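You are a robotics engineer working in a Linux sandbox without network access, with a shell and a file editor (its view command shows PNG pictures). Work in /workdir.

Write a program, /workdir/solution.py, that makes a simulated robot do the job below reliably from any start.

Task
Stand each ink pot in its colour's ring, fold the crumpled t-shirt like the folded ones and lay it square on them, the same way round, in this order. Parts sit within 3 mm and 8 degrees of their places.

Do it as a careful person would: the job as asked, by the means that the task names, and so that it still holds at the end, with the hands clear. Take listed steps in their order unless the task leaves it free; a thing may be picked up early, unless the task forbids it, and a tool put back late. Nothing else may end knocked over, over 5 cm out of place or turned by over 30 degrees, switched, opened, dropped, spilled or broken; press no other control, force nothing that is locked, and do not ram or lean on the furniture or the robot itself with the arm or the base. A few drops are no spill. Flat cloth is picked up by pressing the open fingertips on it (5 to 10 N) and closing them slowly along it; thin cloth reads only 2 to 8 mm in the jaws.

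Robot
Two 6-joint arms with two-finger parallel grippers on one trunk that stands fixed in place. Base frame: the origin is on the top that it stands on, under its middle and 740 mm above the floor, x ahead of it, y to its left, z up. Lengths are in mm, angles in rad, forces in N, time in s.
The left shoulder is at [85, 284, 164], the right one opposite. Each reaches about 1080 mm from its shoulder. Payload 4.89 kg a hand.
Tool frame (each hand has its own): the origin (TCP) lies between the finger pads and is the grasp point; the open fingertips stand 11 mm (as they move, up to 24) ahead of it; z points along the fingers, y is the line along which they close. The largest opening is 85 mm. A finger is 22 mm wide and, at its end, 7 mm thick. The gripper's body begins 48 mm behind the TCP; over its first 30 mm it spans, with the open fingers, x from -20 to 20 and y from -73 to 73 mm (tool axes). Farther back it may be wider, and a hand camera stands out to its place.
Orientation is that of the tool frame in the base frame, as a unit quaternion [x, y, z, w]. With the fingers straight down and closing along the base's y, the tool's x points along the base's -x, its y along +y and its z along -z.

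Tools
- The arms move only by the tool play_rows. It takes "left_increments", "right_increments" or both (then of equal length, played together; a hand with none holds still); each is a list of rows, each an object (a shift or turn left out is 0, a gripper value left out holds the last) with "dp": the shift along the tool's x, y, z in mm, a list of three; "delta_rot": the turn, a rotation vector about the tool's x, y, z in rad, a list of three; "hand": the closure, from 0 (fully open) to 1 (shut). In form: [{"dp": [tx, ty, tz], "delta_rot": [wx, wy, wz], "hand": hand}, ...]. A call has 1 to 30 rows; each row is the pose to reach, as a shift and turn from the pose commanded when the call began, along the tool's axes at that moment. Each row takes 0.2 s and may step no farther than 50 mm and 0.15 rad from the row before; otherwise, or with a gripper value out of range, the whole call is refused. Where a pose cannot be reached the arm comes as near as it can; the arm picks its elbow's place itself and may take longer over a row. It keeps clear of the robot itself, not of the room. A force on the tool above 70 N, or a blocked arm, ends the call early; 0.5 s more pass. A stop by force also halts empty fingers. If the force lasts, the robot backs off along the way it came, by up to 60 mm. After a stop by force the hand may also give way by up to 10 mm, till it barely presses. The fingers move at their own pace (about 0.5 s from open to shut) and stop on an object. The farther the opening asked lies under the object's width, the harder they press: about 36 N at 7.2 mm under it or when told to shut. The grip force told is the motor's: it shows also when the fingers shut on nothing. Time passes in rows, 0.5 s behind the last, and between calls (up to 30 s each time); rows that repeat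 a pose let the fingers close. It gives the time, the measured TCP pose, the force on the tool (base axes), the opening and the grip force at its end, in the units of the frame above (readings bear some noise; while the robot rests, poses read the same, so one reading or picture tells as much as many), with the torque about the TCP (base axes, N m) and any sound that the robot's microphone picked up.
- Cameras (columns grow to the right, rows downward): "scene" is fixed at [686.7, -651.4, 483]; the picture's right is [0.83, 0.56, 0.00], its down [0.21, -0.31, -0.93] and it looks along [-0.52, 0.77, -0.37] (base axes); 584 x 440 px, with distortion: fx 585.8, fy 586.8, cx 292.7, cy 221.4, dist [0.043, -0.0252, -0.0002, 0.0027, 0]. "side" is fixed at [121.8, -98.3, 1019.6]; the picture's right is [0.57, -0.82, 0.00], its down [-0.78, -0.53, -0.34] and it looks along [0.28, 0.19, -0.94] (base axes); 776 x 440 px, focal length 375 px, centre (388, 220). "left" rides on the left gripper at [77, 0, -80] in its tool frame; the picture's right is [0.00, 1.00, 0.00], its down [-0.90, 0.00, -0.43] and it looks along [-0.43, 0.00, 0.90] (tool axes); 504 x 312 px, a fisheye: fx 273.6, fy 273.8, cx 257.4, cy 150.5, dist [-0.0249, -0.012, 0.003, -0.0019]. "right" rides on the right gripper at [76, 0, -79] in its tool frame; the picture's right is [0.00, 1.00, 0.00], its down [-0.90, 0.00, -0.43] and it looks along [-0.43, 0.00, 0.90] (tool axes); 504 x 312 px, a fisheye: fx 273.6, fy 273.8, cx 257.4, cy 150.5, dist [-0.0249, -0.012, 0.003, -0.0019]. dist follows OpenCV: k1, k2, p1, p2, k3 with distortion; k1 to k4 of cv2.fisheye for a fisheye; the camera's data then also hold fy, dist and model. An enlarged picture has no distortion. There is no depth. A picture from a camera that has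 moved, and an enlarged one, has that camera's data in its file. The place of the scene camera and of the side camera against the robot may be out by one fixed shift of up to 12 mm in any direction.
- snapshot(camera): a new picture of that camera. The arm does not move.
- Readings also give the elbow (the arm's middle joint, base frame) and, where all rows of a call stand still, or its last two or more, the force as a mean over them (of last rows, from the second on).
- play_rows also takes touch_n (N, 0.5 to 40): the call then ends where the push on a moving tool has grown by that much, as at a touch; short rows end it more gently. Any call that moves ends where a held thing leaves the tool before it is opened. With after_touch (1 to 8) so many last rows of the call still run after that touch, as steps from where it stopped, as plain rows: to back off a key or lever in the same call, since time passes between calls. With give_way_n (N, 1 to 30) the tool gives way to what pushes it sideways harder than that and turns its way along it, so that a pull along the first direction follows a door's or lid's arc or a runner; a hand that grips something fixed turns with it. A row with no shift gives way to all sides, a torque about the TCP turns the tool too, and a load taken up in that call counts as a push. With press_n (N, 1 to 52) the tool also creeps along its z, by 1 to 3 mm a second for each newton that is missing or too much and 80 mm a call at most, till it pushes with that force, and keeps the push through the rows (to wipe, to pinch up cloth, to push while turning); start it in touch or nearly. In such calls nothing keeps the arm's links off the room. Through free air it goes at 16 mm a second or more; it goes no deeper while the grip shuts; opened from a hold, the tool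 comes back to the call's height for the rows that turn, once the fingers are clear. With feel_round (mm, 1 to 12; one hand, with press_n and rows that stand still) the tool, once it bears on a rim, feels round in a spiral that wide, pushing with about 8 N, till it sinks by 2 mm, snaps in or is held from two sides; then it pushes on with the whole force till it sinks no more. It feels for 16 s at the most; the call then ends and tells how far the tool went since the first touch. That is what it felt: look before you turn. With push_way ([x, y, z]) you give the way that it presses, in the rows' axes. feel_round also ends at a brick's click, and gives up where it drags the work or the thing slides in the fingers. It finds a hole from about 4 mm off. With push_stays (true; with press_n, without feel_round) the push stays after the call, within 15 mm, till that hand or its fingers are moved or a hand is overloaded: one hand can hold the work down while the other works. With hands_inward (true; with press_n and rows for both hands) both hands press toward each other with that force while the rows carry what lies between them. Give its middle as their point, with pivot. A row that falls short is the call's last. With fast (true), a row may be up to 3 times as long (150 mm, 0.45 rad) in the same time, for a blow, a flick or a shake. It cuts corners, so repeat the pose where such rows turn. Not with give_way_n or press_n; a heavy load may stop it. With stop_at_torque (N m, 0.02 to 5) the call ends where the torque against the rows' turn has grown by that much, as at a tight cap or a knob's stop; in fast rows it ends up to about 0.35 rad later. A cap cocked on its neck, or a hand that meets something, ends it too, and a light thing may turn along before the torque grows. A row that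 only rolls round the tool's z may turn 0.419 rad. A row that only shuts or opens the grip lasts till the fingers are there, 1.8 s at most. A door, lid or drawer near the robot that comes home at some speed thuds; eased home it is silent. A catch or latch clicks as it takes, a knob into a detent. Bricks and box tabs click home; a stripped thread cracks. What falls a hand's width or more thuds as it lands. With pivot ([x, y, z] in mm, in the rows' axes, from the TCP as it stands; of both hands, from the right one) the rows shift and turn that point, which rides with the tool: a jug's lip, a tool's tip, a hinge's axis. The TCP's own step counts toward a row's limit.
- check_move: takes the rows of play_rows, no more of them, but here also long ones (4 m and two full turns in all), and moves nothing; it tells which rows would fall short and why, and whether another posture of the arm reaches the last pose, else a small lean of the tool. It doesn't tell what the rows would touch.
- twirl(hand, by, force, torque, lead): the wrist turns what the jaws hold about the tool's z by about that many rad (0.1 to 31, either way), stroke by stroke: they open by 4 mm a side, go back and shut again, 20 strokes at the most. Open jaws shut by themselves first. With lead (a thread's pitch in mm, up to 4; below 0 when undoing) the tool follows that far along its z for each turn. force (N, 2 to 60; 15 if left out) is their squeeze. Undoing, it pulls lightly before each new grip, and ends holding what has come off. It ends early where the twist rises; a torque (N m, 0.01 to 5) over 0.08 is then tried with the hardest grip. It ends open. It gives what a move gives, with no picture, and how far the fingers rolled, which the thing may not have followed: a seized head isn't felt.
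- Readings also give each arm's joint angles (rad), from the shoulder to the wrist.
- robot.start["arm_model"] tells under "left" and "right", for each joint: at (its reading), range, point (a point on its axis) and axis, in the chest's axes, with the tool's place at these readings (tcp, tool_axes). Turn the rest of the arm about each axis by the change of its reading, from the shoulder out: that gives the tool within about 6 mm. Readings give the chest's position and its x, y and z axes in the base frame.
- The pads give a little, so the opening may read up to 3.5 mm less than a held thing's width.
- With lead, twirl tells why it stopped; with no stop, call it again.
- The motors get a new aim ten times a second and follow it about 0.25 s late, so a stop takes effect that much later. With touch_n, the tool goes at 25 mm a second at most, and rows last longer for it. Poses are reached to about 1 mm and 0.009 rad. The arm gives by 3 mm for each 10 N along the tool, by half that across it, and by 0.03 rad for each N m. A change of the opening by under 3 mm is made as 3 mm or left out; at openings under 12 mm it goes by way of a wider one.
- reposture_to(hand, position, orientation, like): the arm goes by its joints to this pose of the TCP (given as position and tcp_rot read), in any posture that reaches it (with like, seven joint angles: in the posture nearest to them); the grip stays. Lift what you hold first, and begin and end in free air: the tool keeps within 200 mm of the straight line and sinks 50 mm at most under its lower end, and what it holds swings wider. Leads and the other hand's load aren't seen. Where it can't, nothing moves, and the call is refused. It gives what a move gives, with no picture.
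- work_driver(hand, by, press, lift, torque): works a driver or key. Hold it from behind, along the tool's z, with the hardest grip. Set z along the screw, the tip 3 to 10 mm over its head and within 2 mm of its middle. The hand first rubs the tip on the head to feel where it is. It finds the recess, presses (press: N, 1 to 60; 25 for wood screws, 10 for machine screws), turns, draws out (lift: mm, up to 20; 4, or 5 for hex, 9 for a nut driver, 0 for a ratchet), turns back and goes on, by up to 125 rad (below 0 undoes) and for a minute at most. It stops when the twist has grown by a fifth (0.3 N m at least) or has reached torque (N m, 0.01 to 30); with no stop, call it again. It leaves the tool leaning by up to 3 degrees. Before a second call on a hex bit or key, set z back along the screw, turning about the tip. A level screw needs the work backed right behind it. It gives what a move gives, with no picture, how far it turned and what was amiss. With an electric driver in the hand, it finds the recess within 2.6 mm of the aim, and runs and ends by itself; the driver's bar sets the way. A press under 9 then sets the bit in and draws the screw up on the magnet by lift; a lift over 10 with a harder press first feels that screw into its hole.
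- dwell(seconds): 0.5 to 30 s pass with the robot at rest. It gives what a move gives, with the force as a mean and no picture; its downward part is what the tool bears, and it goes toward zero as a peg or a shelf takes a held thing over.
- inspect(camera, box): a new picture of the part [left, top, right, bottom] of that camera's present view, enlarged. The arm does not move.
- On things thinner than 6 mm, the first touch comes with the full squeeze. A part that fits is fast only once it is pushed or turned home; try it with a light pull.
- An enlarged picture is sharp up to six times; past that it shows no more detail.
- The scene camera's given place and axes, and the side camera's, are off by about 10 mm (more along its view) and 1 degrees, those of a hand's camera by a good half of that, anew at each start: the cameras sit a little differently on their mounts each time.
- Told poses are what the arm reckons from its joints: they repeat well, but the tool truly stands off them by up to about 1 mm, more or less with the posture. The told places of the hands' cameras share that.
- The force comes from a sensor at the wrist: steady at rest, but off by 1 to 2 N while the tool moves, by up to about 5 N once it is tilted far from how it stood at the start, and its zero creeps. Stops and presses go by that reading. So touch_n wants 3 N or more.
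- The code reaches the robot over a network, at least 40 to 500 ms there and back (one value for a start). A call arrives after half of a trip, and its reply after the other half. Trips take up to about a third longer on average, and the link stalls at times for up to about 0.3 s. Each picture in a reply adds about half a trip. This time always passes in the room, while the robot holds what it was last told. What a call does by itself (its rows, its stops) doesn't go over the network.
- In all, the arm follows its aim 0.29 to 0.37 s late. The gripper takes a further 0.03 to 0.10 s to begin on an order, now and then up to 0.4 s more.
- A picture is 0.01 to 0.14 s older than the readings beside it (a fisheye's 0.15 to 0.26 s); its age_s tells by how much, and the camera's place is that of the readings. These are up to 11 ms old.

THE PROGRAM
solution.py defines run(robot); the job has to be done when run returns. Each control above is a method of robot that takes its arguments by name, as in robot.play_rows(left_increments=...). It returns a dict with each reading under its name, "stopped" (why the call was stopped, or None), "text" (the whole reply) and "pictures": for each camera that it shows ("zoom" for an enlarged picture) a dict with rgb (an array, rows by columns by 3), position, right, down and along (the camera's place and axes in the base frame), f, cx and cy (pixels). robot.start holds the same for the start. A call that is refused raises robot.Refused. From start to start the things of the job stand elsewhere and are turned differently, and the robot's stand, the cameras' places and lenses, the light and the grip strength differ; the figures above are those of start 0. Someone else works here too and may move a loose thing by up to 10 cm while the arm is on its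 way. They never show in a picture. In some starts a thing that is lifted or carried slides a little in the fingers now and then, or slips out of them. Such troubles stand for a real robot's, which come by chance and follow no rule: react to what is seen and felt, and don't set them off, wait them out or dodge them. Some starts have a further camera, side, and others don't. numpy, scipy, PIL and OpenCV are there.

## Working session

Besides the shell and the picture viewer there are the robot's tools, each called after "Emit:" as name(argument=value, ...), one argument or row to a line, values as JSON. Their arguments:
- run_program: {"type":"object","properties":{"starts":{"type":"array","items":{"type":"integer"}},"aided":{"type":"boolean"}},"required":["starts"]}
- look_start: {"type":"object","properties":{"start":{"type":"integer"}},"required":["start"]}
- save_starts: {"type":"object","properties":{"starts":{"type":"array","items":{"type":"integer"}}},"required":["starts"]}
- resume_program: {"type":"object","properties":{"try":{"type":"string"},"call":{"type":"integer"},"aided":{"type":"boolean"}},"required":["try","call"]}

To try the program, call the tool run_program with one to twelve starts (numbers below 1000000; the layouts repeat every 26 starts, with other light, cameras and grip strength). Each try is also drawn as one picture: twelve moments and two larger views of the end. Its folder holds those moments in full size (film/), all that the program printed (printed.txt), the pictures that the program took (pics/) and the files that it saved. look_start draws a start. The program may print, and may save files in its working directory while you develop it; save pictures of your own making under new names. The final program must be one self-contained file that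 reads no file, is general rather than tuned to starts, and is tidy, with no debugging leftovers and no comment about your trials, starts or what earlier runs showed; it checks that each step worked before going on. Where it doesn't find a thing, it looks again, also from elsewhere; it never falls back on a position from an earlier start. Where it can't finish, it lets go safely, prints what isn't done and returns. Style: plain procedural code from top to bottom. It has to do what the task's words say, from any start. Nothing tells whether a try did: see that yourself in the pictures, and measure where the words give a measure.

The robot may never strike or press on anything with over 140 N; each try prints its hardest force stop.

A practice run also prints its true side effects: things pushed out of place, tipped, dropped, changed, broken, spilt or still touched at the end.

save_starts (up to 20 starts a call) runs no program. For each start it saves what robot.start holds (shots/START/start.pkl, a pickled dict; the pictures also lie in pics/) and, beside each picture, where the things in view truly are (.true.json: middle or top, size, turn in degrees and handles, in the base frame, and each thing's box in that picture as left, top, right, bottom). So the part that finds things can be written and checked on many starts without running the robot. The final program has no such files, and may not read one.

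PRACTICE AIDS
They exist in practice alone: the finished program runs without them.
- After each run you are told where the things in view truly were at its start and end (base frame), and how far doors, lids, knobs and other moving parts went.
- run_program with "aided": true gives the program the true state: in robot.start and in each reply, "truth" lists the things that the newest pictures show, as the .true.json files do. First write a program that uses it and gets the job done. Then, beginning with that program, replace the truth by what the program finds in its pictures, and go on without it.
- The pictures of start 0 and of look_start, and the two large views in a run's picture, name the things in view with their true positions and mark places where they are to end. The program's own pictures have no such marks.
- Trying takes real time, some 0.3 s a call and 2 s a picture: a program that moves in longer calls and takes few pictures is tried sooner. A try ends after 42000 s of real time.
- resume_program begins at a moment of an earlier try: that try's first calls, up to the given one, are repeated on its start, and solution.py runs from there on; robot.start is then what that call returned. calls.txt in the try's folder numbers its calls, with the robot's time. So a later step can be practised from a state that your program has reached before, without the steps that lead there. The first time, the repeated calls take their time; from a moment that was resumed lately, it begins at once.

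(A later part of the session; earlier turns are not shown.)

```bash
cd /workdir; for s in 55 59; do echo == $s; grep -v "round\|travel room\|why \|in ring" runs/036_start$s/log.txt | sed -n '/^colours/,$p' | cut -c1-190 | awk 'NR<=75'; done
```

```text
== 55
colours x10 [[0.0, -0.0], [-10.0, 0.3], [-6.1, -8.0], [5.4, -8.4], [9.9, -1.5]] pots {0: [263.6, -157.6], 1: [408.1, -148.1], 2: [213.1, -232.7], 3: [215.8, -76.0], 4: [136.1, -288.9]}
pot plan [[37.3, 'r', 18.0, True], [65.3, 'r', 32.0, True], [67.9, 'r', -18.0, True]]
  #16 t=31.2 real=105 rows=18  l:[542, 420, 258] e=3 F=[0.6, -0.8, -0.1]  w=85.3 r:[409, -148, 125] e=1 F=[0.7, -0.1, 0.4]  w=48.1  
  pic my/009_pot call 17
pot 1 [408.0, -150.7] truth [-1.0, -0.3]
  #18 t=33.1 real=113 rows=4  r:[408, -151, 82] e=0 F=[0.4, 0.1, 0.6]  w=48.1  
  pic my/010_pot call 19
pot 1 [408.0, -150.6] truth [-1.0, -0.4]
  #20 t=36.0 real=122 rows=4 {'touch_n': 6} r:[408, -150, 42] e=1 F=[0.1, 0.2, 0.6] [-0.01, -0.02, 0.02] w=48.1  
  #21 t=37.9 real=129 rows=1  r:[408, -150, 42] e=0 F=[0.6, 0.2, 0.3]  w=31.5  
  #22 t=40.1 real=141 rows=6  l:[540, 420, 260] e=1 F=[0.1, 0.0, 0.5]  w=85.3 r:[301, -326, 134] e=1 F=[0.3, 0.4, -0.4]  w=31.5  
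  pic my/011_ring call 23
ring 1 [273.8, -324.8] expected [274.1, -325.2] colour off x10 0.1
  #24 t=46.1 real=171 rows=9 {'touch_n': 6} r:[274, -325, 47] e=8 F=[0.8, 0.1, 1.0] [0.01, 0.01, 0.03] w=31.5 stopped in row 9 (right hand): the force on the tool changed by as much as was a
  #25 t=47.8 real=178 rows=3  r:[274, -325, 125] e=0 F=[0.4, 0.7, 0.1]  w=48.7  
pot plan [[146.4, 'r', 56.0, True], [168.7, 'r', 45.0, True], [285.2, 'r', 56.0, False]]
  #26 t=54.7 real=202 rows=29  l:[540, 420, 260] e=1 F=[0.2, 0.0, 0.3]  w=85.3 r:[214, -280, 140] e=0 F=[0.3, -0.7, -0.5]  w=48.7  
  #27 t=55.9 real=207 rows=2  l:[540, 420, 260] e=1 F=[-0.2, -0.3, 0.8]  w=85.3 r:[136, -288, 126] e=1 F=[-0.1, -0.9, -1.3]  w=48.7  
  pic my/012_pot call 28
pot 4 [134.5, -289.9] truth [-0.5, 1.9]
  #29 t=57.9 real=216 rows=4  r:[134, -290, 82] e=0 F=[-0.6, -0.6, -0.4]  w=48.7  
  pic my/013_pot call 30
pot 4 [134.9, -289.4] truth [-0.9, 1.4]
  #31 t=60.8 real=228 rows=4 {'touch_n': 6} r:[135, -290, 42] e=0 F=[-0.4, -0.7, -0.8] [0.01, -0.11, -0.01] w=48.7  
  #32 t=62.8 real=238 rows=1  r:[135, -289, 42] e=0 F=[-0.2, -1.0, -0.4]  w=31.3  
  #33 t=64.6 real=246 rows=15  l:[540, 420, 261] e=1 F=[-0.1, -0.2, 0.6]  w=85.3 r:[226, -218, 119] e=300 F=[-0.7, -0.1, 0.2]  w=0.0 stopped in row 6 (right hand): the held thing left the to
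  TEXT time_s: 64.6 | left_position: [540.4, 420.3, 260.7] | left_tcp_rot: [0.001, 1.0, -0.003, 0.001] | left_force: [-0.1, -0.2, 0.6] | left_torque: [0.03, -0.03, 0.01] | left_width: 85.3 |
  #34 t=66.2 real=251 rows=2  r:[226, -218, 125] e=0 F=[-0.3, -0.6, -0.3]  w=48.7  
  #35 t=68.7 real=260 rows=8  l:[541, 420, 260] e=1 F=[0.4, -0.2, 0.1]  w=85.3 r:[381, -306, 304] e=1 F=[-0.1, 0.3, 0.3]  w=85.3  
  pic my/014_search call 36
  #37 t=70.9 real=268 rows=5  l:[540, 420, 260] e=1 F=[-0.1, -0.7, 0.1]  w=85.3 r:[366, -114, 304] e=2 F=[0.6, -0.2, 0.0]  w=85.3  
  pic my/015_search call 38
  #39 t=73.9 real=280 rows=9  l:[539, 420, 260] e=1 F=[0.0, -0.5, 0.3]  w=85.3 r:[381, -511, 304] e=1 F=[0.6, 0.4, 0.4]  w=85.3  
  pic my/016_search call 40
  #41 t=77.5 real=294 rows=12  l:[540, 421, 260] e=1 F=[0.0, -0.5, 0.4]  w=85.3 r:[226, -85, 266] e=2 F=[0.2, 0.1, 0.1]  w=85.3  
  pic my/017_search call 42
  #43 t=80.3 real=306 rows=8  l:[540, 420, 260] e=1 F=[-0.4, -0.4, 0.4]  w=85.3 r:[550, -203, 303] e=2 F=[0.0, 0.0, 0.1]  w=85.3  
  pic my/018_search call 44
  #45 t=83.1 real=319 rows=8  l:[539, 419, 260] e=1 F=[0.2, -0.2, 0.6]  w=85.3 r:[266, -430, 289] e=1 F=[0.9, 0.3, 0.5]  w=85.3  
  pic my/019_search call 46
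  #47 t=85.7 real=330 rows=7  l:[540, 420, 259] e=1 F=[0.1, -0.4, 0.7]  w=85.3 r:[554, -426, 304] e=1 F=[-0.1, 0.3, 0.7]  w=85.3  
  pic my/020_search call 48
pot plan [[3.0, 'r', 0.0, True], [37.9, 'l', 0.0, True], [39.2, 'r', 18.0, True]]
  #49 t=89.4 real=343 rows=12  l:[540, 420, 260] e=0 F=[-0.3, -0.2, 1.0]  w=85.3 r:[216, -76, 124] e=1 F=[0.7, 0.0, -0.6]  w=48.3  
  pic my/021_pot call 50
pot 3 [216.3, -74.5] truth [-1.3, -1.5]
  #51 t=91.3 real=352 rows=4  r:[216, -74, 82] e=0 F=[0.5, 0.8, 0.3]  w=48.3  
  pic my/022_pot call 52
pot 3 [216.2, -74.6] truth [-1.2, -1.4]
  #53 t=94.3 real=363 rows=4 {'touch_n': 6} r:[217, -74, 42] e=0 F=[0.4, -0.4, -0.4] [0.09, 0.05, -0.01] w=48.3  
  #54 t=96.2 real=371 rows=1  r:[216, -75, 42] e=0 F=[0.6, -0.1, -0.2]  w=31.5  
  #55 t=98.9 real=386 rows=9  l:[540, 420, 260] e=1 F=[0.1, -0.4, 0.6]  w=85.3 r:[381, -324, 135] e=1 F=[0.5, -0.3, -0.7]  w=31.5  
  pic my/023_ring call 56
ring 3 [382.3, -325.0] expected [381.8, -324.8] colour off x10 0.5
  #57 t=104.0 real=408 rows=8 {'touch_n': 6} r:[383, -325, 47] e=8 F=[0.2, -0.1, 0.8] [0.02, 0.08, 0.02] w=31.5 stopped in row 8 (right hand): the force on the tool changed by as much as was
  #58 t=105.6 real=415 rows=3  r:[383, -325, 125] e=0 F=[0.2, -0.1, -0.9]  w=48.7  
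  #59 t=107.3 real=421 rows=4  l:[540, 420, 260] e=0 F=[0.1, -0.2, 0.4]  w=85.3 r:[382, -306, 304] e=1 F=[-0.1, -0.1, 0.5]  w=85.3  
  pic my/024_search call 60
  #61 t=109.5 real=430 rows=5  l:[540, 421, 259] e=1 F=[0.1, -0.1, 0.7]  w=85.3 r:[369, -115, 305] e=2 F=[0.3, 0.3, 0.6]  w=85.3  
  pic my/025_search call 62
  #63 t=112.7 real=444 rows=9  l:[540, 420, 260] e=0 F=[0.8, -0.2, 0.8]  w=85.3 r:[380, -510, 302] e=3 F=[0.4, 0.6, 0.1]  w=85.3  
  pic my/026_search call 64
  #65 t=116.3 real=458 rows=12  l:[540, 420, 260] e=0 F=[0.7, -0.2, 0.8]  w=85.3 r:[230, -85, 267] e=1 F=[0.5, 0.0, 0.9]  w=85.3  
  pic my/027_search call 66
  #67 t=119.2 real=468 rows=8  l:[540, 420, 260] e=0 F=[0.8, 0.2, 0.3]  w=85.3 r:[549, -204, 303] e=3 F=[0.5, 0.6, 0.2]  w=85.3  
  pic my/028_search call 68
  #69 t=122.0 real=479 rows=8  l:[540, 420, 260] e=0 F=[1.0, -0.4, 0.7]  w=85.3 r:[266, -430, 289] e=1 F=[0.5, -0.3, 0.8]  w=85.3  
  pic my/029_search call 70
  #71 t=124.6 real=489 rows=7  l:[540, 419, 260] e=1 F=[0.3, -0.6, 0.7]  w=85.3 r:[555, -424, 304] e=1 F=[0.0, -0.1, 0.4]  w=85.3  
  pic my/030_search call 72
pot plan [[68.8, 'r', 32.0, True], [106.0, 'r', 45.0, True], [162.5, 'r', 56.0, True]]
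  #73 t=128.0 real=503 rows=10  l:[540, 420, 260] e=0 F=[0.4, -0.8, 0.7]  w=85.3 r:[263, -158, 125] e=1 F=[0.8, 0.3, 1.2]  w=48.3  
  pic my/031_pot call 74
pot 0 [263.2, -156.7] truth [-1.2, -0.3]
  #75 t=130.0 real=513 rows=4  r:[263, -157, 82] e=0 F=[-0.1, 0.3, 1.0]  w=48.3  
== 59
colours x10 [[0.0, -0.0], [-10.0, 0.2], [-5.7, -8.2], [4.5, -8.9], [9.8, -1.8]] pots {0: [149.2, -69.3], 1: [304.9, -17.2], 2: [535.0, -23.2], 3: [377.2, -78.3], 4: [236.5, 14.0]}
pot plan [[2.0, 'r', 0.0, True], [27.8, 'l', 0.0, True], [38.0, 'r', -18.0, True]]
  #18 t=48.7 real=176 rows=23  l:[476, 659, 260] e=1 F=[-0.3, -1.2, 0.3]  w=85.0 r:[534, -23, 125] e=2 F=[-0.2, 0.1, -1.4]  w=48.0  
  pic my/010_pot call 19
pot 2 [533.5, -24.3] truth [-0.5, 1.3]
  #20 t=50.9 real=185 rows=4  r:[533, -24, 82] e=0 F=[0.4, 0.2, 0.0]  w=48.0  
  pic my/011_pot call 21
pot 2 [533.2, -24.3] truth [-0.2, 1.3]
  #22 t=54.2 real=197 rows=4 {'touch_n': 6} r:[533, -24, 42] e=0 F=[0.9, 0.5, -1.1] [-0.11, 0.14, 0.01] w=48.0  
  #23 t=56.1 real=206 rows=1  r:[533, -24, 42] e=0 F=[1.0, 0.2, -1.0]  w=31.6  
  #24 t=57.6 real=213 rows=7  l:[476, 659, 260] e=1 F=[-0.5, -1.1, 0.4]  w=85.0 r:[484, -76, 120] e=147 F=[1.2, 0.2, -0.8]  w=0.0 stopped in row 4 (right hand): the held thing left the tool;
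  TEXT time_s: 57.6 | left_position: [476.1, 659.1, 259.6] | left_tcp_rot: [-0.259, 0.966, -0.001, 0.001] | left_force: [-0.5, -1.1, 0.4] | left_torque: [0.15, -0.07, 0.0] | left_width: 85.0
  #25 t=59.3 real=218 rows=2  r:[483, -76, 125] e=0 F=[0.5, -0.2, -0.3]  w=48.4  
  #26 t=62.1 real=228 rows=5  l:[474, 660, 260] e=1 F=[0.1, -1.5, -0.1]  w=85.0 r:[421, -142, 304] e=0 F=[0.4, 0.4, -0.7]  w=85.0  
  pic my/012_search call 27
  #28 t=64.6 real=237 rows=4  l:[476, 661, 260] e=1 F=[-0.3, -0.7, 0.4]  w=85.0 r:[411, 38, 304] e=1 F=[0.3, -0.7, -0.7]  w=85.0  
  pic my/013_search call 29
  #30 t=67.9 real=251 rows=9  l:[477, 659, 260] e=1 F=[-0.3, -1.1, 0.6]  w=85.0 r:[429, -334, 304] e=2 F=[0.2, -0.8, -0.4]  w=85.0  
  pic my/014_search call 31
  #32 t=71.2 real=265 rows=9  l:[476, 660, 260] e=0 F=[-0.1, -1.9, 0.1]  w=85.0 r:[229, -24, 303] e=1 F=[0.8, 0.2, -0.1]  w=85.0  
  pic my/015_search call 33
  #34 t=75.2 real=282 rows=8  l:[475, 660, 260] e=1 F=[-0.2, -1.2, 0.6]  w=85.0 r:[593, -45, 304] e=0 F=[0.5, 0.3, -0.2]  w=85.0  
  pic my/016_search call 35
  #36 t=78.5 real=297 rows=8  l:[476, 660, 260] e=1 F=[0.0, -1.4, 0.8]  w=85.0 r:[282, -199, 290] e=1 F=[1.0, -0.2, -0.5]  w=85.0  
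  pic my/017_search call 37
  #38 t=82.6 real=314 rows=8  l:[476, 660, 260] e=0 F=[0.1, -0.9, 0.6]  w=85.0 r:[601, -262, 306] e=2 F=[0.8, -0.8, -0.2]  w=85.0  
  pic my/018_search call 39
pot plan [[40.5, 'r', 18.0, True], [54.6, 'r', -18.0, True], [58.9, 'l', 0.0, True]]
  #40 t=86.8 real=329 rows=12  l:[476, 660, 261] e=1 F=[-0.7, -0.3, 0.3]  w=85.0 r:[150, -68, 124] e=2 F=[0.8, -1.0, 0.3]  w=48.4  
  pic my/019_pot call 41
pot 0 [149.0, -70.9] truth [-0.0, 1.9]
  #42 t=89.0 real=339 rows=4  r:[149, -71, 82] e=0 F=[0.7, -0.5, 0.5]  w=48.4  
  pic my/020_pot call 43
pot 0 [64.3, -117.5] truth [0.7, 1.5]
  #44 t=90.7 real=347 rows=1  r:[149, -70, 125] e=0 F=[0.8, -0.7, -0.7]  w=48.4  
  #45 t=93.4 real=358 rows=8  l:[475, 660, 260] e=1 F=[0.4, -1.1, 0.2]  w=85.0 r:[422, -143, 303] e=2 F=[0.4, -0.6, 0.1]  w=85.0  
  pic my/021_search call 46
  #47 t=95.7 real=368 rows=4  l:[476, 660, 260] e=0 F=[-0.3, -1.0, 0.4]  w=85.0 r:[412, 39, 304] e=1 F=[0.8, -0.1, -1.3]  w=85.0  
  pic my/022_search call 48
  #49 t=99.2 real=383 rows=9  l:[476, 660, 260] e=1 F=[-0.7, -1.2, 1.0]  w=85.0 r:[429, -334, 303] e=2 F=[0.4, 0.1, -0.7]  w=85.0  
  pic my/023_search call 50
  #51 t=102.7 real=397 rows=9  l:[476, 660, 260] e=1 F=[-1.5, -0.3, 0.6]  w=85.0 r:[228, -24, 304] e=1 F=[0.9, -1.1, -0.3]  w=85.0  
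  pic my/024_search call 52
  #53 t=106.6 real=411 rows=8  l:[475, 660, 259] e=1 F=[-0.8, -0.8, 1.3]  w=85.0 r:[594, -44, 304] e=1 F=[0.2, -0.3, -1.1]  w=85.0  
  pic my/025_search call 54
  #55 t=109.9 real=424 rows=8  l:[476, 660, 260] e=0 F=[-0.4, -0.7, 0.4]  w=85.0 r:[284, -200, 291] e=1 F=[1.2, -0.7, -0.7]  w=85.0  
  pic my/026_search call 56
  #57 t=113.1 real=435 rows=8  l:[475, 660, 260] e=1 F=[-0.7, -0.7, 0.7]  w=85.0 r:[600, -262, 303] e=1 F=[0.2, -0.9, -0.7]  w=85.0  
  pic my/027_search call 58
pot plan [[69.5, 'r', 32.0, True], [95.8, 'r', 45.0, True], [106.0, 'r', 18.0, True]]
  #59 t=118.4 real=453 rows=14  l:[476, 659, 260] e=1 F=[-0.8, -0.6, 0.4]  w=85.0 r:[65, -119, 123] e=3 F=[0.8, -0.5, 0.4]  w=48.4  
  pic my/028_pot call 60
pot 0 [65.0, -118.3] truth [0.0, 2.3]
  #61 t=120.6 real=462 rows=4  r:[65, -119, 81] e=1 F=[0.0, -0.4, -0.5]  w=48.4  
  pic my/029_pot call 62
pot 0 [64.8, -118.3] truth [0.2, 2.3]
  #63 t=123.8 real=475 rows=4 {'touch_n': 6} r:[65, -118, 42] e=1 F=[0.3, -0.6, -0.2] [0.05, 0.07, 0.0] w=48.4  
  #64 t=125.7 real=483 rows=1  r:[65, -118, 42] e=0 F=[0.4, -0.6, 0.2]  w=31.6  
  #65 t=128.3 real=495 rows=8  l:[476, 660, 259] e=1 F=[0.0, -0.9, 0.8]  w=85.0 r:[313, -176, 136] e=1 F=[-0.8, -0.6, -1.2]  w=31.6  
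  pic my/030_ring call 66
ring 0 [268.7, -176.5] expected [268.7, -175.9] colour off x10 0.0
  #67 t=135.4 real=531 rows=11 {'touch_n': 6} r:[269, -176, 47] e=8 F=[0.0, -0.9, 0.6] [0.12, -0.05, -0.06] w=31.6 stopped in row 11 (right hand): the force on the tool changed by as much as
  #68 t=137.1 real=538 rows=3  r:[269, -176, 125] e=0 F=[0.5, -0.2, -0.1]  w=48.4  
  #69 t=140.1 real=548 rows=6  l:[476, 660, 260] e=0 F=[-0.9, -1.6, 1.1]  w=85.0 r:[423, -144, 303] e=2 F=[-0.1, 0.1, -0.5]  w=85.0  
  pic my/031_search call 70
  #71 t=142.6 real=558 rows=4  l:[476, 660, 260] e=0 F=[-0.6, -1.3, 0.6]  w=85.0 r:[411, 38, 304] e=1 F=[1.3, -0.4, -1.2]  w=85.0  
  pic my/032_search call 72
  #73 t=146.1 real=571 rows=9  l:[476, 660, 260] e=0 F=[-0.9, -1.0, 1.4]  w=85.0 r:[432, -335, 304] e=2 F=[-0.2, 0.0, -1.0]  w=85.0  
  pic my/033_search call 74
  #75 t=149.4 real=583 rows=9  l:[475, 660, 260] e=1 F=[-1.0, -0.8, 1.2]  w=85.0 r:[228, -25, 305] e=1 F=[-0.5, 0.0, -0.1]  w=85.0  
  pic my/034_search call 76
  #77 t=152.5 real=595 rows=8  l:[476, 661, 260] e=1 F=[-1.0, -1.4, 0.1]  w=85.0 r:[594, -46, 303] e=2 F=[0.9, -0.7, -0.8]  w=85.0  
  pic my/035_search call 78
  #79 t=156.5 real=612 rows=8  l:[475, 660, 260] e=0 F=[-0.5, -0.8, 0.3]  w=85.0 r:[284, -200, 291] e=1 F=[0.5, -0.9, -0.2]  w=85.0  
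  pic my/036_search call 80
```

```bash
cd /workdir; ls; ls runs | tail -20; wc -l src/*.py; cat runs/036_start87/printed.txt | cut -c1-220 | head -80
```

```text
__pycache__
dev
pics
queue
runs
shots
solution.py
src
src_bak_1724
src_bak_2115
src_bak_2250
src_old
start0
view
032_start34
032_start35
033_start34
034_start34
035_start48
035_start57
035_start58
035_start61
036_start50
036_start54
036_start55
036_start56
036_start59
036_start60
036_start62
036_start65
036_start74
036_start78
036_start83
036_start87
    5 src/00_head.py
  135 src/10_motion.py
   91 src/20_arm.py
  225 src/25_plan.py
  184 src/30_see.py
  113 src/40_room.py
  367 src/50_pots.py
  177 src/60_cloth.py
  155 src/70_tracks.py
  200 src/80_shirt.py
   31 src/90_run.py
 1683 total
Stopped: 2 of the ink pots could not be stood in their rings. Not done: stand the ink pots in their rings; fold the t-shirt and lay it on the pile.
```

```bash
cd /workdir; cat src/50_pots.py
```

```text
# ---------------------------------------------------------------- the rack and the ink pots

RINGS, PITCH, RING, RACK_TOP = 5, 54., 24., 19.
POT_TOP, CAP, POT_RADIUS, SEAT = 49., 15.3, 16., 5.       # SEAT: how much higher a pot stands in its ring
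POT_OPENING, GRIP_HEIGHT, CARRY_HEIGHT, LOOK_HEIGHT = 48., 42., 112., 125.
PALE, VIVID = 0.3, 0.55              # strengths of colour: wood passes for a pale orange, but not for a vivid one


def ring_places(rack):
    return place(rack, PITCH * (np.arange(RINGS) - (RINGS - 1) / 2), 0)[:, :2]


def find_rings(picture, rack, reach):
    """Ring number -> middle, for the rings that show well near where they are thought to be."""
    fits = [fit_round(picture, ring, [(RING, RACK_TOP)], reach) for ring in ring_places(rack)]
    return {k: middle for k, (middle, share) in enumerate(fits) if share > 0.6}


def rack_through(rings, rack):
    """The rack's frame that best fits these rings; one ring only shifts it."""
    found, expected = np.array(list(rings.values())), ring_places(rack)[list(rings)]
    turn = 0. if len(rings) < 2 else wrap(heading(np.polyfit(list(rings), found, 1)[0]) - rack[2])
    return frame(found.mean(0) + spin(UP, turn)[:2, :2] @ (rack[:2] - expected.mean(0)), rack[2] + turn)


def calibrate(hand, sights, anchors):
    """Find how the hand's camera sits on its mount from pictures of the rings. sights: (picture, ring number -> middle);
    anchors: where the other hand found the rings. Returns the rings."""
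    seen = [(picture, list(rings), project(picture, [at(middle, RACK_TOP) for middle in rings.values()])) for picture, rings in sights]
    known = sorted({k for _, numbers, _ in seen for k in numbers})

    def spots(mount):
        return [dict(zip(numbers, on_plane(mounted(picture, mount), pixels, RACK_TOP)[:, :2])) for picture, numbers, pixels in seen]

    def middles(views):
        return {k: np.mean([view[k] for view in views if k in view], 0) for k in known}

    def misses(mount):
        views = spots(mount)
        mean = middles(views)
        return np.concatenate([view[k] - mean[k] for view in views for k in view] + [0.2 * (mean[k] - anchors[k]) for k in mean if k in anchors]
                              + [0.4 * mount / MOUNT_PLAY])

    fit = optimize.least_squares(misses, STATE['mount'][hand], loss='soft_l1', f_scale=0.7)
    log('mount', hand, fit.x[:3], fit.x[3:] * 10, 'rms x10', 10 * np.std(fit.fun[:-6]), [len(numbers) for _, numbers, _ in seen])  # DEV
    STATE['mount'][hand] = fit.x
    return middles(spots(fit.x))


def study_rack(hand, rack, anchors):
    """Look at the rings from three sides, which places them and shows how the camera sits. Returns the rings and the pictures."""
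    tag('rack' + hand[0])  # DEV
    sights = []
    for turn, ranges in ((0, (400, 500, 600)), (70, (220, 320, 450, 580)), (-70, (220, 320, 450, 580)), (35, (300, 450)), (-35, (300, 450))):
        views = [viewpoint(hand, rack, outward(hand, rack) + turn, away, 12) for away in ranges]
        views = [view for cost, view in views if cost < 90]
        if len(sights) == 3 or not views:
            continue
        travel_alone(hand, views[0], opening=OPENING)
        picture = take(hand)
        rings = find_rings(picture, rack, 18)
        if len(rings) > 2:
            sights.append((picture, rings))
            rack = rack if anchors else rack_through(rings, rack)
    if len(sights) < (1 if anchors else 2):
        return {}, []
    return calibrate(hand, sights, anchors), [mounted(picture, STATE['mount'][hand]) for picture, _ in sights]


def hues(picture, rgb):
    """The colours in part of a picture, as steps away from grey. Also tells what is darker than the top."""
    all_tints, all_lights = tints(picture['rgb'])
    bare = bare_mask(all_tints, picture['clear'] > 0)
    bare = bare if bare.any() else ~bare
    tint, light = tints(rgb, 0.7)
    return tint - np.median(all_tints[bare], 0) - [0.2, 0.1], light < np.median(all_lights[bare]) - 0.25


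def ring_colour(pictures, ring):
    """The ring's hue as a unit vector, or zeros for black. Glare pales a colour, but leaves it bright."""
    offsets = np.arange(-30., 31)
    band = abs(np.hypot(offsets[:, None], offsets) - (RING - 3)) < 1
    views = [(picture, *plan_view(picture, frame(ring, 0), offsets, offsets, RACK_TOP)) for picture in pictures]
    samples = np.vstack([np.c_[hues(picture, rgb)[0][band & seen], rgb[band & seen].max(1)] for picture, rgb, seen in views] + [np.zeros(3)])
    colour = samples[:, :2].mean(0)
    return unit(colour) * (np.linalg.norm(colour) > 0.5 or np.median(samples[:, 2]) > 180)


def coloured(picture, colour, middle, offsets, z, vivid):
    """Where the picture, laid onto the level z about `middle`, shows this colour, and where it shows anything."""
    rgb, seen = plan_view(picture, frame(middle, 0), offsets, offsets, z)
    hue, dark = hues(picture, rgb)
    strength = np.linalg.norm(hue, axis=2)
    return seen & ((hue @ colour > 0.91 * strength) & (strength > vivid) if colour.any() else dark & (strength < 0.16)), seen


def on_rack(points):
    return outside(points, STATE['rack'], RACK_HALF) < 8


def find_pot(picture, colour, near, reach, fallen=False):
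    """Where a pot of this colour stands within `reach` of a place, or None: on the table, or `fallen` onto the rack."""
    level = 12. * fallen
    offsets = np.arange(-reach - 20., reach + 20, 2)
    grid = place(frame(near, 0), offsets[:, None], offsets[None])[..., :2]
    possible = (on_rack(grid) == fallen) & (on_table(grid) > -10) & (np.linalg.norm(grid, axis=2) > 60)
    best = 0.2 if fallen else 0.58, None
    for vivid in (VIVID, PALE) if colour.any() and not fallen else (VIVID,):
        like = coloured(picture, colour, near, offsets, POT_TOP + level, vivid)[0]
        labels, _ = ndimage.label(possible & (cv2.filter2D(like.astype(np.float32), -1, disc(6) / disc(6).sum()) > 0.8))
        for k in 1 + np.argsort(-np.bincount(labels.ravel())[1:])[:5]:
            # The cap is the end of the patch that lies farthest from the camera, or lies just beyond it where glare has bleached it.
            patch = grid[labels == k]
            away = np.linalg.norm(patch - picture['position'][:2], axis=1)
            end = patch[away > away.max() - 10].mean(0)
            for beyond in (0, 24):
                guess = end + beyond * unit(end - picture['position'][:2])
                middle, agreed = fit_round(picture, guess, [(CAP, POT_TOP + level), (POT_RADIUS, level)], 9)
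                if agreed - beyond / 480 > best[0] and on_rack(middle) == fallen:
                    best = agreed, middle
                if best[0] > 0.9:
                    return best[1]
        if best[0] > 0.75:
            break
    return best[1]


def stands_in_ring(picture, colour, ring):
    """Whether a cap of this colour shows over the ring, in a picture taken from the side."""
    offsets = np.arange(-24., 25)
    shows = []
    for vivid in (VIVID, PALE):
        like, seen = coloured(picture, colour, ring, offsets, POT_TOP + SEAT, vivid)
        cap = seen & (np.hypot(offsets[:, None], offsets) < CAP - 3)
        shows.append(cap.sum() > 100 and like[cap].mean() > 0.55)
        log('  in ring?', 100 * like[cap].sum() / max(cap.sum(), 1))  # DEV
    return shows[0] or shows[1] and fit_round(picture, ring, [(CAP, POT_TOP + SEAT)], 3)[1] > 0.7


def over_ring(ring, R):
    """The pose from which the camera sees the ring past the pot in the hand."""
    return at(ring - 85 * max(R[2, 0], 0) * unit(R[:2, 0]), LOOK_HEIGHT + 10), R


def plan_pot(pot, ring, neighbours, hands):
    """The cost, the hand, and its rotations at the pot and at the ring, that leave most room to the fingers and the arm.
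    There is no rotation at the ring for a pot that is first stood on a free spot: one that is hard to get at, or may lean."""
    options = []
    yaws = np.arange(0, 360, 10)
    at_ring = STATE['rack'][2] + np.array([0, 20, -20, 40, -40, 180, 160, 200, 140, 220])
    for hand in hands:
        for pitch in (0, 18, -18, -32, -45, -56):
            costs = []
            for spot, turns in ((pot, yaws), (ring, at_ring)):
                R = np.array([down(yaw, pitch) for yaw in turns])
                stops = [[at(spot, z)] * len(R) for z in (GRIP_HEIGHT, LOOK_HEIGHT)] + [[over_ring(ring, r)[0] for r in R]] * (spot is ring)
                room = np.min([room_alone(hand, np.array(p), R) for p in stops], axis=0)
                costs.append(crowding(room) + abs(wrap(turns - outward(hand, spot))) ** 2 / 1500 + abs(pitch) + 12 * (hand != hands[0]))
            for n, yaw in enumerate(yaws):
                fingers = [frame(pot + side * (POT_OPENING / 2 + 7) * direction(yaw + 90), yaw) for side in (1, -1)]
                gap = min((outside(neighbours[:, :2], F, [11 + abs(pitch) / 3, 7]) - neighbours[:, 2]).min() for F in fingers)
                costs[0][n] += max(18 - gap, 0) ** 2 / 3
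            total = costs[0][:, None] + costs[1] + abs(wrap(yaws[:, None] - at_ring)) / 20 + abs(wrap(2 * (at_ring - at_ring[0]))) / 10
            i, j = np.unravel_index(total.argmin(), total.shape)
            options.append((costs[0].min() + 200, hand, down(yaws[costs[0].argmin()], pitch), None))
            if not on_rack(pot):
                options.append((total.min(), hand, down(yaws[i], pitch), down(at_ring[j], pitch)))
    log('pot plan', [(o[0], o[1][0], np.degrees(np.arcsin(o[2][2, 0])), o[3] is not None) for o in sorted(options, key=lambda o: o[0])[:3]])  # DEV
    return min(options, key=lambda option: option[0])


def neighbours_of(k, pots, heap):
    """What the fingers must keep off near pot k, as x, y and radius."""
    others = [at(pot, POT_RADIUS) for n, pot in pots.items() if n != k and pot is not None]
    if on_rack(pots[k]):
        rack = [at(ring, POT_RADIUS) for ring in ring_places(STATE['rack']) if distance(ring, pots[k]) > RING]
    else:
        rack = place(STATE['rack'], *np.meshgrid(np.arange(-130, 131, 20), (-22, 22)), 4.).reshape(-1, 3)
    return np.vstack([rack, np.c_[heap, np.full(len(heap), 4.)]] + others)


def search_pots(hands, colours, pots):
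    """Look about the rack, from place after place, till the pots whose places are not known are found."""
    tag('search')  # DEV
    for u, v in ((0, 0), (0, 170), (0, -170), (-170, 100), (170, 100), (-170, -100), (170, -100)):
        if all(pot is not None for pot in pots.values()):
            return
        target = place(STATE['rack'], u, v)
        cost, view, hand = min(((*viewpoint(hand, target, outward(hand, target), 400, 12), hand) for hand in hands), key=lambda o: o[0])
        if cost < 90:
            travel_alone(hand, view, opening=OPENING)
            picture = take(hand)
            for fallen in (False, True):
                pots.update({k: find_pot(picture, colours[k], target, 350, fallen) for k in pots if pots[k] is None})


def pick_pot(k, hands, colours, pots, heap):
    """Close in on pot k, looking again on the way, and grip it. Returns the hand and its rotation for the ring, or None."""
    tag('pot')  # DEV
    cost, hand, R, R_ring = plan_pot(pots[k], ring_places(STATE['rack'])[k], neighbours_of(k, pots, heap), hands)
    if cost > 500:
        raise GiveUp('an ink pot is out of reach')
    fallen = bool(on_rack(pots[k]))
    grip = GRIP_HEIGHT + 10 * fallen
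    opening = POT_OPENING + 14 * fallen
    travel_alone(hand, (at(pots[k], LOOK_HEIGHT + 20 * fallen), R), CARRY_HEIGHT, opening)
    for height in (grip + 40 + 10 * fallen, grip):
        picture, expected = take(hand), pots[k]
        picture['clear'] = finger_mask(picture, width(hand))           # this close, the pot is in front of the rest of the robot
        pots[k] = find_pot(picture, colours[k], expected, 130, fallen)
        log('pot', k, pots[k], 'truth', dev_pot(pots[k]))  # DEV
        if pots[k] is None or distance(pots[k], expected) > 15:
            move({hand: [(at(pose(hand)[0], LOOK_HEIGHT), R)]})
            return None
        over, there = (at(pots[k], pose(hand)[0][2]), R), (at(pots[k], height), R)
        why = move({hand: [over, there, there]}, 30) if height > grip else move({hand: [over, there]}, 14, touch_n=6)
        if why:
            break
    if not why:
        jaws([hand], 0)
    if why or abs(width(hand) - 2 * POT_RADIUS) > 3.5 + 5 * fallen:
        leave_pot(hand)
        return None
    return hand, R_ring


def holds_pot(hand):
    return width(hand) > POT_RADIUS


def leave_pot(hand):
    p, R = pose(hand)
    move({hand: [(p, R), (at(p, max(p[2], LOOK_HEIGHT)), R)]}, openings={hand: max(POT_OPENING, width(hand))})


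def load(hand):
    """The force (N) and the torque (N mm) on the tool."""
    return np.array([STATE['reading'][hand + '_force'], 1000 * np.array(STATE['reading'][hand + '_torque'])])


def lower_into(hand, aim, R):
    """Lower the held pot till it bears. Where that is on the rim, step away from the side that bears it. Returns whether it went in."""
    seated, free, lift = GRIP_HEIGHT + SEAT, load(hand), 0
    for _ in range(8):
        move({hand: [(at(aim, pose(hand)[0][2] + lift), R), (at(aim, seated - 8), R)]}, 14, touch_n=6)
        p = pose(hand)[0]
        if not holds_pot(hand) or not 8 < p[2] - seated < 26:
            return holds_pot(hand) and p[2] - seated <= 8
        play({hand: [(p - 4 * UP, R)] * 3})
        force, torque = load(hand) - free
        log('   bears', force, torque, 'at', (np.cross(UP, torque) - GRIP_HEIGHT * force)[:2] / max(force[2], 1))  # DEV
        lift = 7 * (force[2] > 3)                                      # a pot that no longer bears has slid past the rim
        aim = aim - 1.3 * unit((np.cross(UP, torque) - GRIP_HEIGHT * force)[:2]) if lift else pose(hand)[0][:2]
    return False


def seat_pot(hand, k, colour, R):
    """Carry the held pot to ring k and lower it in. Returns whether it went in; the fingers stay shut."""
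    tag('ring')  # DEV
    for _ in range(3):
        ring = ring_places(STATE['rack'])[k]
        travel_alone(hand, over_ring(ring, R), CARRY_HEIGHT)
        if not holds_pot(hand):
            return False
        picture = take(hand)
        ring, agreed = fit_round(picture, ring, [(RING, RACK_TOP)], 6)
        log('ring', k, ring, 'expected', ring_places(STATE['rack'])[k], 'colour off x10', 10 * np.linalg.norm(ring_colour([picture], ring) - colour))  # DEV
        if agreed > 0.5 and np.linalg.norm(ring_colour([picture], ring) - colour) < 0.7:
            STATE['rack'] = rack_through({k: ring}, STATE['rack'])
            ring = ring + dev_offset(k)  # DEV
            return holds_pot(hand) and lower_into(hand, ring, R)
        refind_rack(hand)
    return False


def refind_rack(hand):
    """The rack is not where it was: find it from higher up."""
    tag('rack')  # DEV
    old = STATE['rack']
    travel_alone(hand, viewpoint(hand, old, outward(hand, old), 420, 15)[1], CARRY_HEIGHT)
    picture = take(hand)
    bare, seen, _ = overview([picture])
    rack = find_rack(ndimage.binary_fill_holes(closed(seen & ~bare & (on_table(MAP) > 12), 3)), bare)
    for guess in [old] if rack is None else [frame(rack, old[2] + wrap(2 * (rack[2] - old[2])) / 2), old]:
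        rings = find_rings(picture, guess, 16)
        if rings:
            STATE['rack'] = rack_through(rings, guess)
            return


def put_pot_down(hand, neighbours):
    """Stand the held pot on a free spot beside the rack. Returns the spot."""
    p, R = pose(hand)
    spots = place(STATE['rack'], *np.meshgrid(np.arange(-200, 201, 25), (-150, -120, -90, 90, 120, 150)), CARRY_HEIGHT).reshape(-1, 3)
    gaps = (np.linalg.norm(spots[:, None, :2] - neighbours[:, :2], axis=2) - neighbours[:, 2]).min(1)
    room = np.min([room_alone(hand, spots, np.tile(R, (len(spots), 1, 1))), gaps - 30, on_table(spots) - 40], axis=0)
    spot = spots[np.argmin(crowding(room) + np.linalg.norm(spots - p, axis=1) / 10)]
    travel_alone(hand, (spot, R), CARRY_HEIGHT)
    if holds_pot(hand):
        move({hand: [(at(spot, GRIP_HEIGHT - 14), R)]}, 14, touch_n=5)
    return spot[:2]


def check_pots(hands, colours):
    """The numbers of the rings in which the right pot is seen to stand."""
    tag('check')  # DEV
    standing = set()
    for side in (1, -1):
        target = place(STATE['rack'], 0, side * 200)
        cost, view, hand = min(((*viewpoint(hand, target, STATE['rack'][2] + turn, 360, 9), hand) for hand in hands for turn in (0, 180)), key=lambda o: o[0])
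        if cost < 90 and len(standing) < RINGS:
            travel_alone(hand, view, opening=OPENING)
            picture = take(hand)
            standing |= {k for k, ring in enumerate(ring_places(STATE['rack'])) if stands_in_ring(picture, colours[k], ring)}
    return standing


def move_pots(hands, colours, pots, heap):
    """Bring these pots (ring number -> place, or None) to their rings."""
    tried = []
    for _ in range(3 * len(pots) + 3):
        search_pots(hands, colours, pots)
        found = {k: pot for k, pot in pots.items() if pot is not None}
        if not found:
            return
        k = max(found, key=lambda k: 400 * on_rack(pots[k]) - 200 * (tried.count(k) // 2)
                + min([distance(pots[k], pots[n]) for n in found if n != k] + [200]))
        tried.append(k)
        standing = [pots.get(n, ring) for n, ring in enumerate(ring_places(STATE['rack'])) if n != k]
        STATE['blocks'] = [(STATE['rack'], RACK_HALF, RACK_TOP)] + [(frame(pot, 0), 12., POT_TOP + SEAT) for pot in standing if pot is not None]
        grip = pick_pot(k, hands, colours, pots, heap)
        if grip is None:
            continue
        hand, R = grip
        if R is not None and seat_pot(hand, k, colours[k], R):
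            del pots[k]
        else:
            spot = put_pot_down(hand, neighbours_of(k, pots, heap)) if holds_pot(hand) else None
            pots[k] = spot if holds_pot(hand) else None
        leave_pot(hand)


def stand_pots(pictures, rack, heap):
    """Stand each pot in the ring of its colour."""
    hands, anchors, close = [], {}, []
    for hand in sorted(HANDS, key=lambda hand: distance(rack, FOOT[hand])):
        rings, views = study_rack(hand, rack, anchors)
        if rings and not anchors:
            anchors, rack = rings, rack_through(rings, rack)
        hands, close = hands + [hand] * (len(views) > 1), close + views
    if not anchors:
        raise GiveUp('the rings of the rack were not found')
    STATE.update(rack=rack, calibrated=hands)
    colours = [ring_colour(close, ring) for ring in ring_places(rack)]
    pots = dict.fromkeys(range(RINGS))
    for picture in close + [mounted(picture, STATE['mount'][picture['hand']]) for picture in pictures]:
        pots.update({k: find_pot(picture, colours[k], rack, 400) for k in pots if pots[k] is None})
    log('colours x10', [10 * c for c in colours], 'pots', pots)  # DEV
    if dev_skip('pots'): return  # DEV
    for _ in range(2):
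        move_pots(hands, colours, pots, heap)
        pots = dict.fromkeys(set(range(RINGS)) - check_pots(hands, colours))
        if not pots:
            return
    raise GiveUp(f'{len(pots)} of the ink pots could not be stood in their rings')
```

```bash
cd /workdir; ls runs/036_start87 runs/036_start87/pics | head -80; cat runs/036_start87/log*.txt 2>/dev/null | cut -c1-260 | head -80
```

```text
runs/036_start87:
calls.txt
film
film.png
log.txt
my
pics
printed.txt
solution.py

runs/036_start87/pics:
000_left.json
000_left.png
000_right.json
000_right.png
000_scene.json
000_scene.png
000_side.json
000_side.png
002_left.json
002_left.png
003_right.json
003_right.png
006_left.json
006_left.png
009_right.json
009_right.png
013_right.json
013_right.png
016_right.json
016_right.png
019_right.json
019_right.png
021_right.json
021_right.png
025_right.json
025_right.png
027_right.json
027_right.png
030_right.json
030_right.png
032_right.json
032_right.png
036_right.json
036_right.png
038_right.json
038_right.png
040_right.json
040_right.png
043_right.json
043_right.png
049_right.json
049_right.png
055_right.json
055_right.png
057_right.json
057_right.png
063_right.json
063_right.png
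068_right.json
068_right.png
071_right.json
071_right.png
076_right.json
076_right.png
081_right.json
081_right.png
083_right.json
083_right.png
088_right.json
088_right.png
093_right.json
093_right.png
095_right.json
095_right.png
099_right.json
099_right.png
101_right.json
101_right.png
103_right.json
   travel room 92.0
  #1 t=2.0 real=7 rows=6  l:[405, 400, 484] e=1 F=[-0.7, -0.6, -1.9]  w=85.0 r:[375, -180, 485] e=1 F=[1.0, 2.4, -0.2]  w=85.0  
  pic my/001_survey call 2
  pic my/002_survey call 3
rack [0.8, [200.0, -112.0, 136.0]]
patches [[-0.7, 410.3, 119.2, np.False_, 213.1], [-0.8, 608.8, 1075.3, np.False_, 169.3], [-0.8, 700.9, 460.0, np.False_, 148.3]]
edges [[135.0, 376.2], [-45.0, 424.3]] walls [[180.0, 235.0], [135.0, 376.2]]
rack [0.8, [200.0, -112.0, 136.0]]
patches [[-0.7, 410.3, 119.2, np.False_, 213.1], [-0.8, 608.8, 1075.3, np.False_, 169.3], [-0.8, 700.9, 460.0, np.False_, 148.3]]
edges [[135.0, 376.2], [-45.0, 424.3]] walls [[180.0, 235.0], [135.0, 376.2]]
   travel room 54.1
  #4 t=11.9 real=51 rows=14  l:[669, 459, 461] e=1 F=[-0.7, -0.1, -0.3]  w=85.0 r:[426, -729, 261] e=2 F=[0.1, 0.5, -0.4]  w=85.0  
  pic my/003_survey call 5
rack [0.8, [200.0, -112.0, 136.0]]
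patches [[-0.7, 469.0, 126.5, np.True_, 433.0], [-0.9, 769.1, 462.8, np.True_, 413.0]]
edges [[45.0, 1069.1], [135.0, 376.2], [-45.0, 421.4]] walls [[180.0, 235.0], [45.0, 1069.1], [135.0, 376.2]]
   travel room 38.4
  #6 t=19.2 real=77 rows=18  l:[512, 584, 259] e=1 F=[0.1, -0.1, 0.1]  w=85.0 r:[226, -60, 305] e=4 F=[-0.1, 1.4, 0.4]  w=85.0  
  pic my/004_rackr call 7
   round [290.8, -194.3] grow -5.6 share 100.0
   round [252.0, -155.2] grow -1.2 share 100.0
   round [213.4, -116.1] grow -3.6 share 100.0
   round [174.5, -77.0] grow -5.0 share 100.0
   round [135.7, -38.0] grow -4.1 share 100.0
   travel room 27.7
  #8 t=26.7 real=99 rows=29  l:[511, 584, 260] e=0 F=[-0.3, -0.3, -0.3]  w=85.0 r:[505, -332, 196] e=2 F=[0.7, -0.2, 0.5]  w=85.0  
  #9 t=30.0 real=110 rows=12  l:[511, 584, 260] e=1 F=[-0.3, -0.3, -0.2]  w=85.0 r:[174, -76, 124] e=1 F=[0.4, 0.4, 0.3]  w=85.0  
  pic my/005_rackr call 10
   round [277.8, -176.1] grow -1.1 share 8.3
   round [261.5, -149.0] grow 6.3 share 70.0
   round [222.1, -109.2] grow 5.6 share 100.0
   round [182.4, -69.3] grow 4.4 share 100.0
   round [142.9, -29.3] grow 6.0 share 100.0
   travel room 29.6
  #11 t=36.0 real=131 rows=18  l:[511, 584, 260] e=1 F=[0.0, -0.1, 0.1]  w=85.0 r:[276, -116, 124] e=1 F=[0.8, 1.4, 0.3]  w=85.0  
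  pic my/006_rackr call 12
   round [283.0, -190.0] grow 4.1 share 76.7
   round [243.3, -150.1] grow 7.0 share 100.0
   round [203.7, -110.3] grow 5.2 share 100.0
   round [164.1, -70.4] grow 3.0 share 68.3
   round [146.3, -35.7] grow -13.2 share 18.3
mount right [-9.3, 5.0, 6.3] [1.3, -1.1, 0.3] rms x10 0.5 [5, 4, 4]
   round [372.6, 36.8] grow -18.9 share 91.7
   round [395.8, 56.6] grow 17.2 share 51.7
   round [364.7, -263.5] grow 15.0 share 15.0
   round [365.9, -262.7] grow 20.1 share 20.0
   round [548.9, -48.3] grow -3.8 share 20.0
   round [577.1, -53.2] grow 13.6 share 20.0
   round [308.7, -89.9] grow -9.2 share 93.3
   round [-125.4, 296.4] grow 9.5 share 13.3
   round [-124.7, 312.5] grow -10.1 share 3.3
   round [290.5, -22.4] grow -16.8 share 78.3
   round [298.4, -16.5] grow 3.1 share 46.7
   round [434.1, -20.2] grow -6.7 share 66.7
   round [475.3, -5.7] grow 14.4 share 11.7
   round [446.6, -15.1] grow 4.8 share 40.0
   round [466.8, -10.2] grow -8.7 share 25.0
   round [317.4, 272.4] grow -41.8 share 0.0
   round [322.8, 290.9] grow -4.5 share 1.7
   round [162.7, 128.2] grow -15.8 share 53.3
   round [160.9, 140.2] grow -13.8 share 33.3
   round [266.4, -355.9] grow -9.1 share 20.0
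   round [250.3, -378.5] grow 27.6 share 21.7
   round [162.2, 129.6] grow -10.5 share 53.3
   round [160.9, 140.4] grow -11.6 share 23.3
   round [160.0, 126.9] grow -12.8 share 78.3
   round [142.2, 108.7] grow 2.7 share 26.7
colours x10 [[9.9, -1.6], [3.7, -9.3], [-5.8, -8.2], [-10.0, 0.1], [0.0, -0.0]] pots {0: [372.6, 36.8], 1: [160.0, 126.9], 2: [308.7, -89.9], 3: [434.1, -20.2], 4: [290.5, -22.4]}
pot plan [[51.6, 'r', -18.0, True], [53.2, 'r', 18.0, True], [77.8, 'r', 32.0, True]]
   travel room 29.3
  #13 t=42.7 real=154 rows=19  l:[511, 584, 260] e=1 F=[-0.2, 0.0, 0.0]  w=85.0 r:[160, 127, 126] e=1 F=[0.7, 0.3, -0.3]  w=48.0  
  pic my/007_pot call 14
   round [160.9, 129.0] grow -4.6 share 98.3
pot 1 [160.9, 129.0] truth [1.1, -1.0]
  #15 t=44.9 real=163 rows=4  r:[161, 129, 82] e=0 F=[1.1, 0.6, -0.1]  w=48.0  
  pic my/008_pot call 16
pot 1 None truth None
  #17 t=46.5 real=168 rows=1  r:[161, 129, 126] e=0 F=[1.0, 0.7, -0.4]  w=48.0  
   travel room 30.5
  #18 t=49.6 real=178 rows=11  l:[511, 584, 260] e=0 F=[0.0, -0.1, -0.2]  w=85.0 r:[238, -56, 305] e=1 F=[-0.2, 1.8, 0.3]  w=85.0  
```

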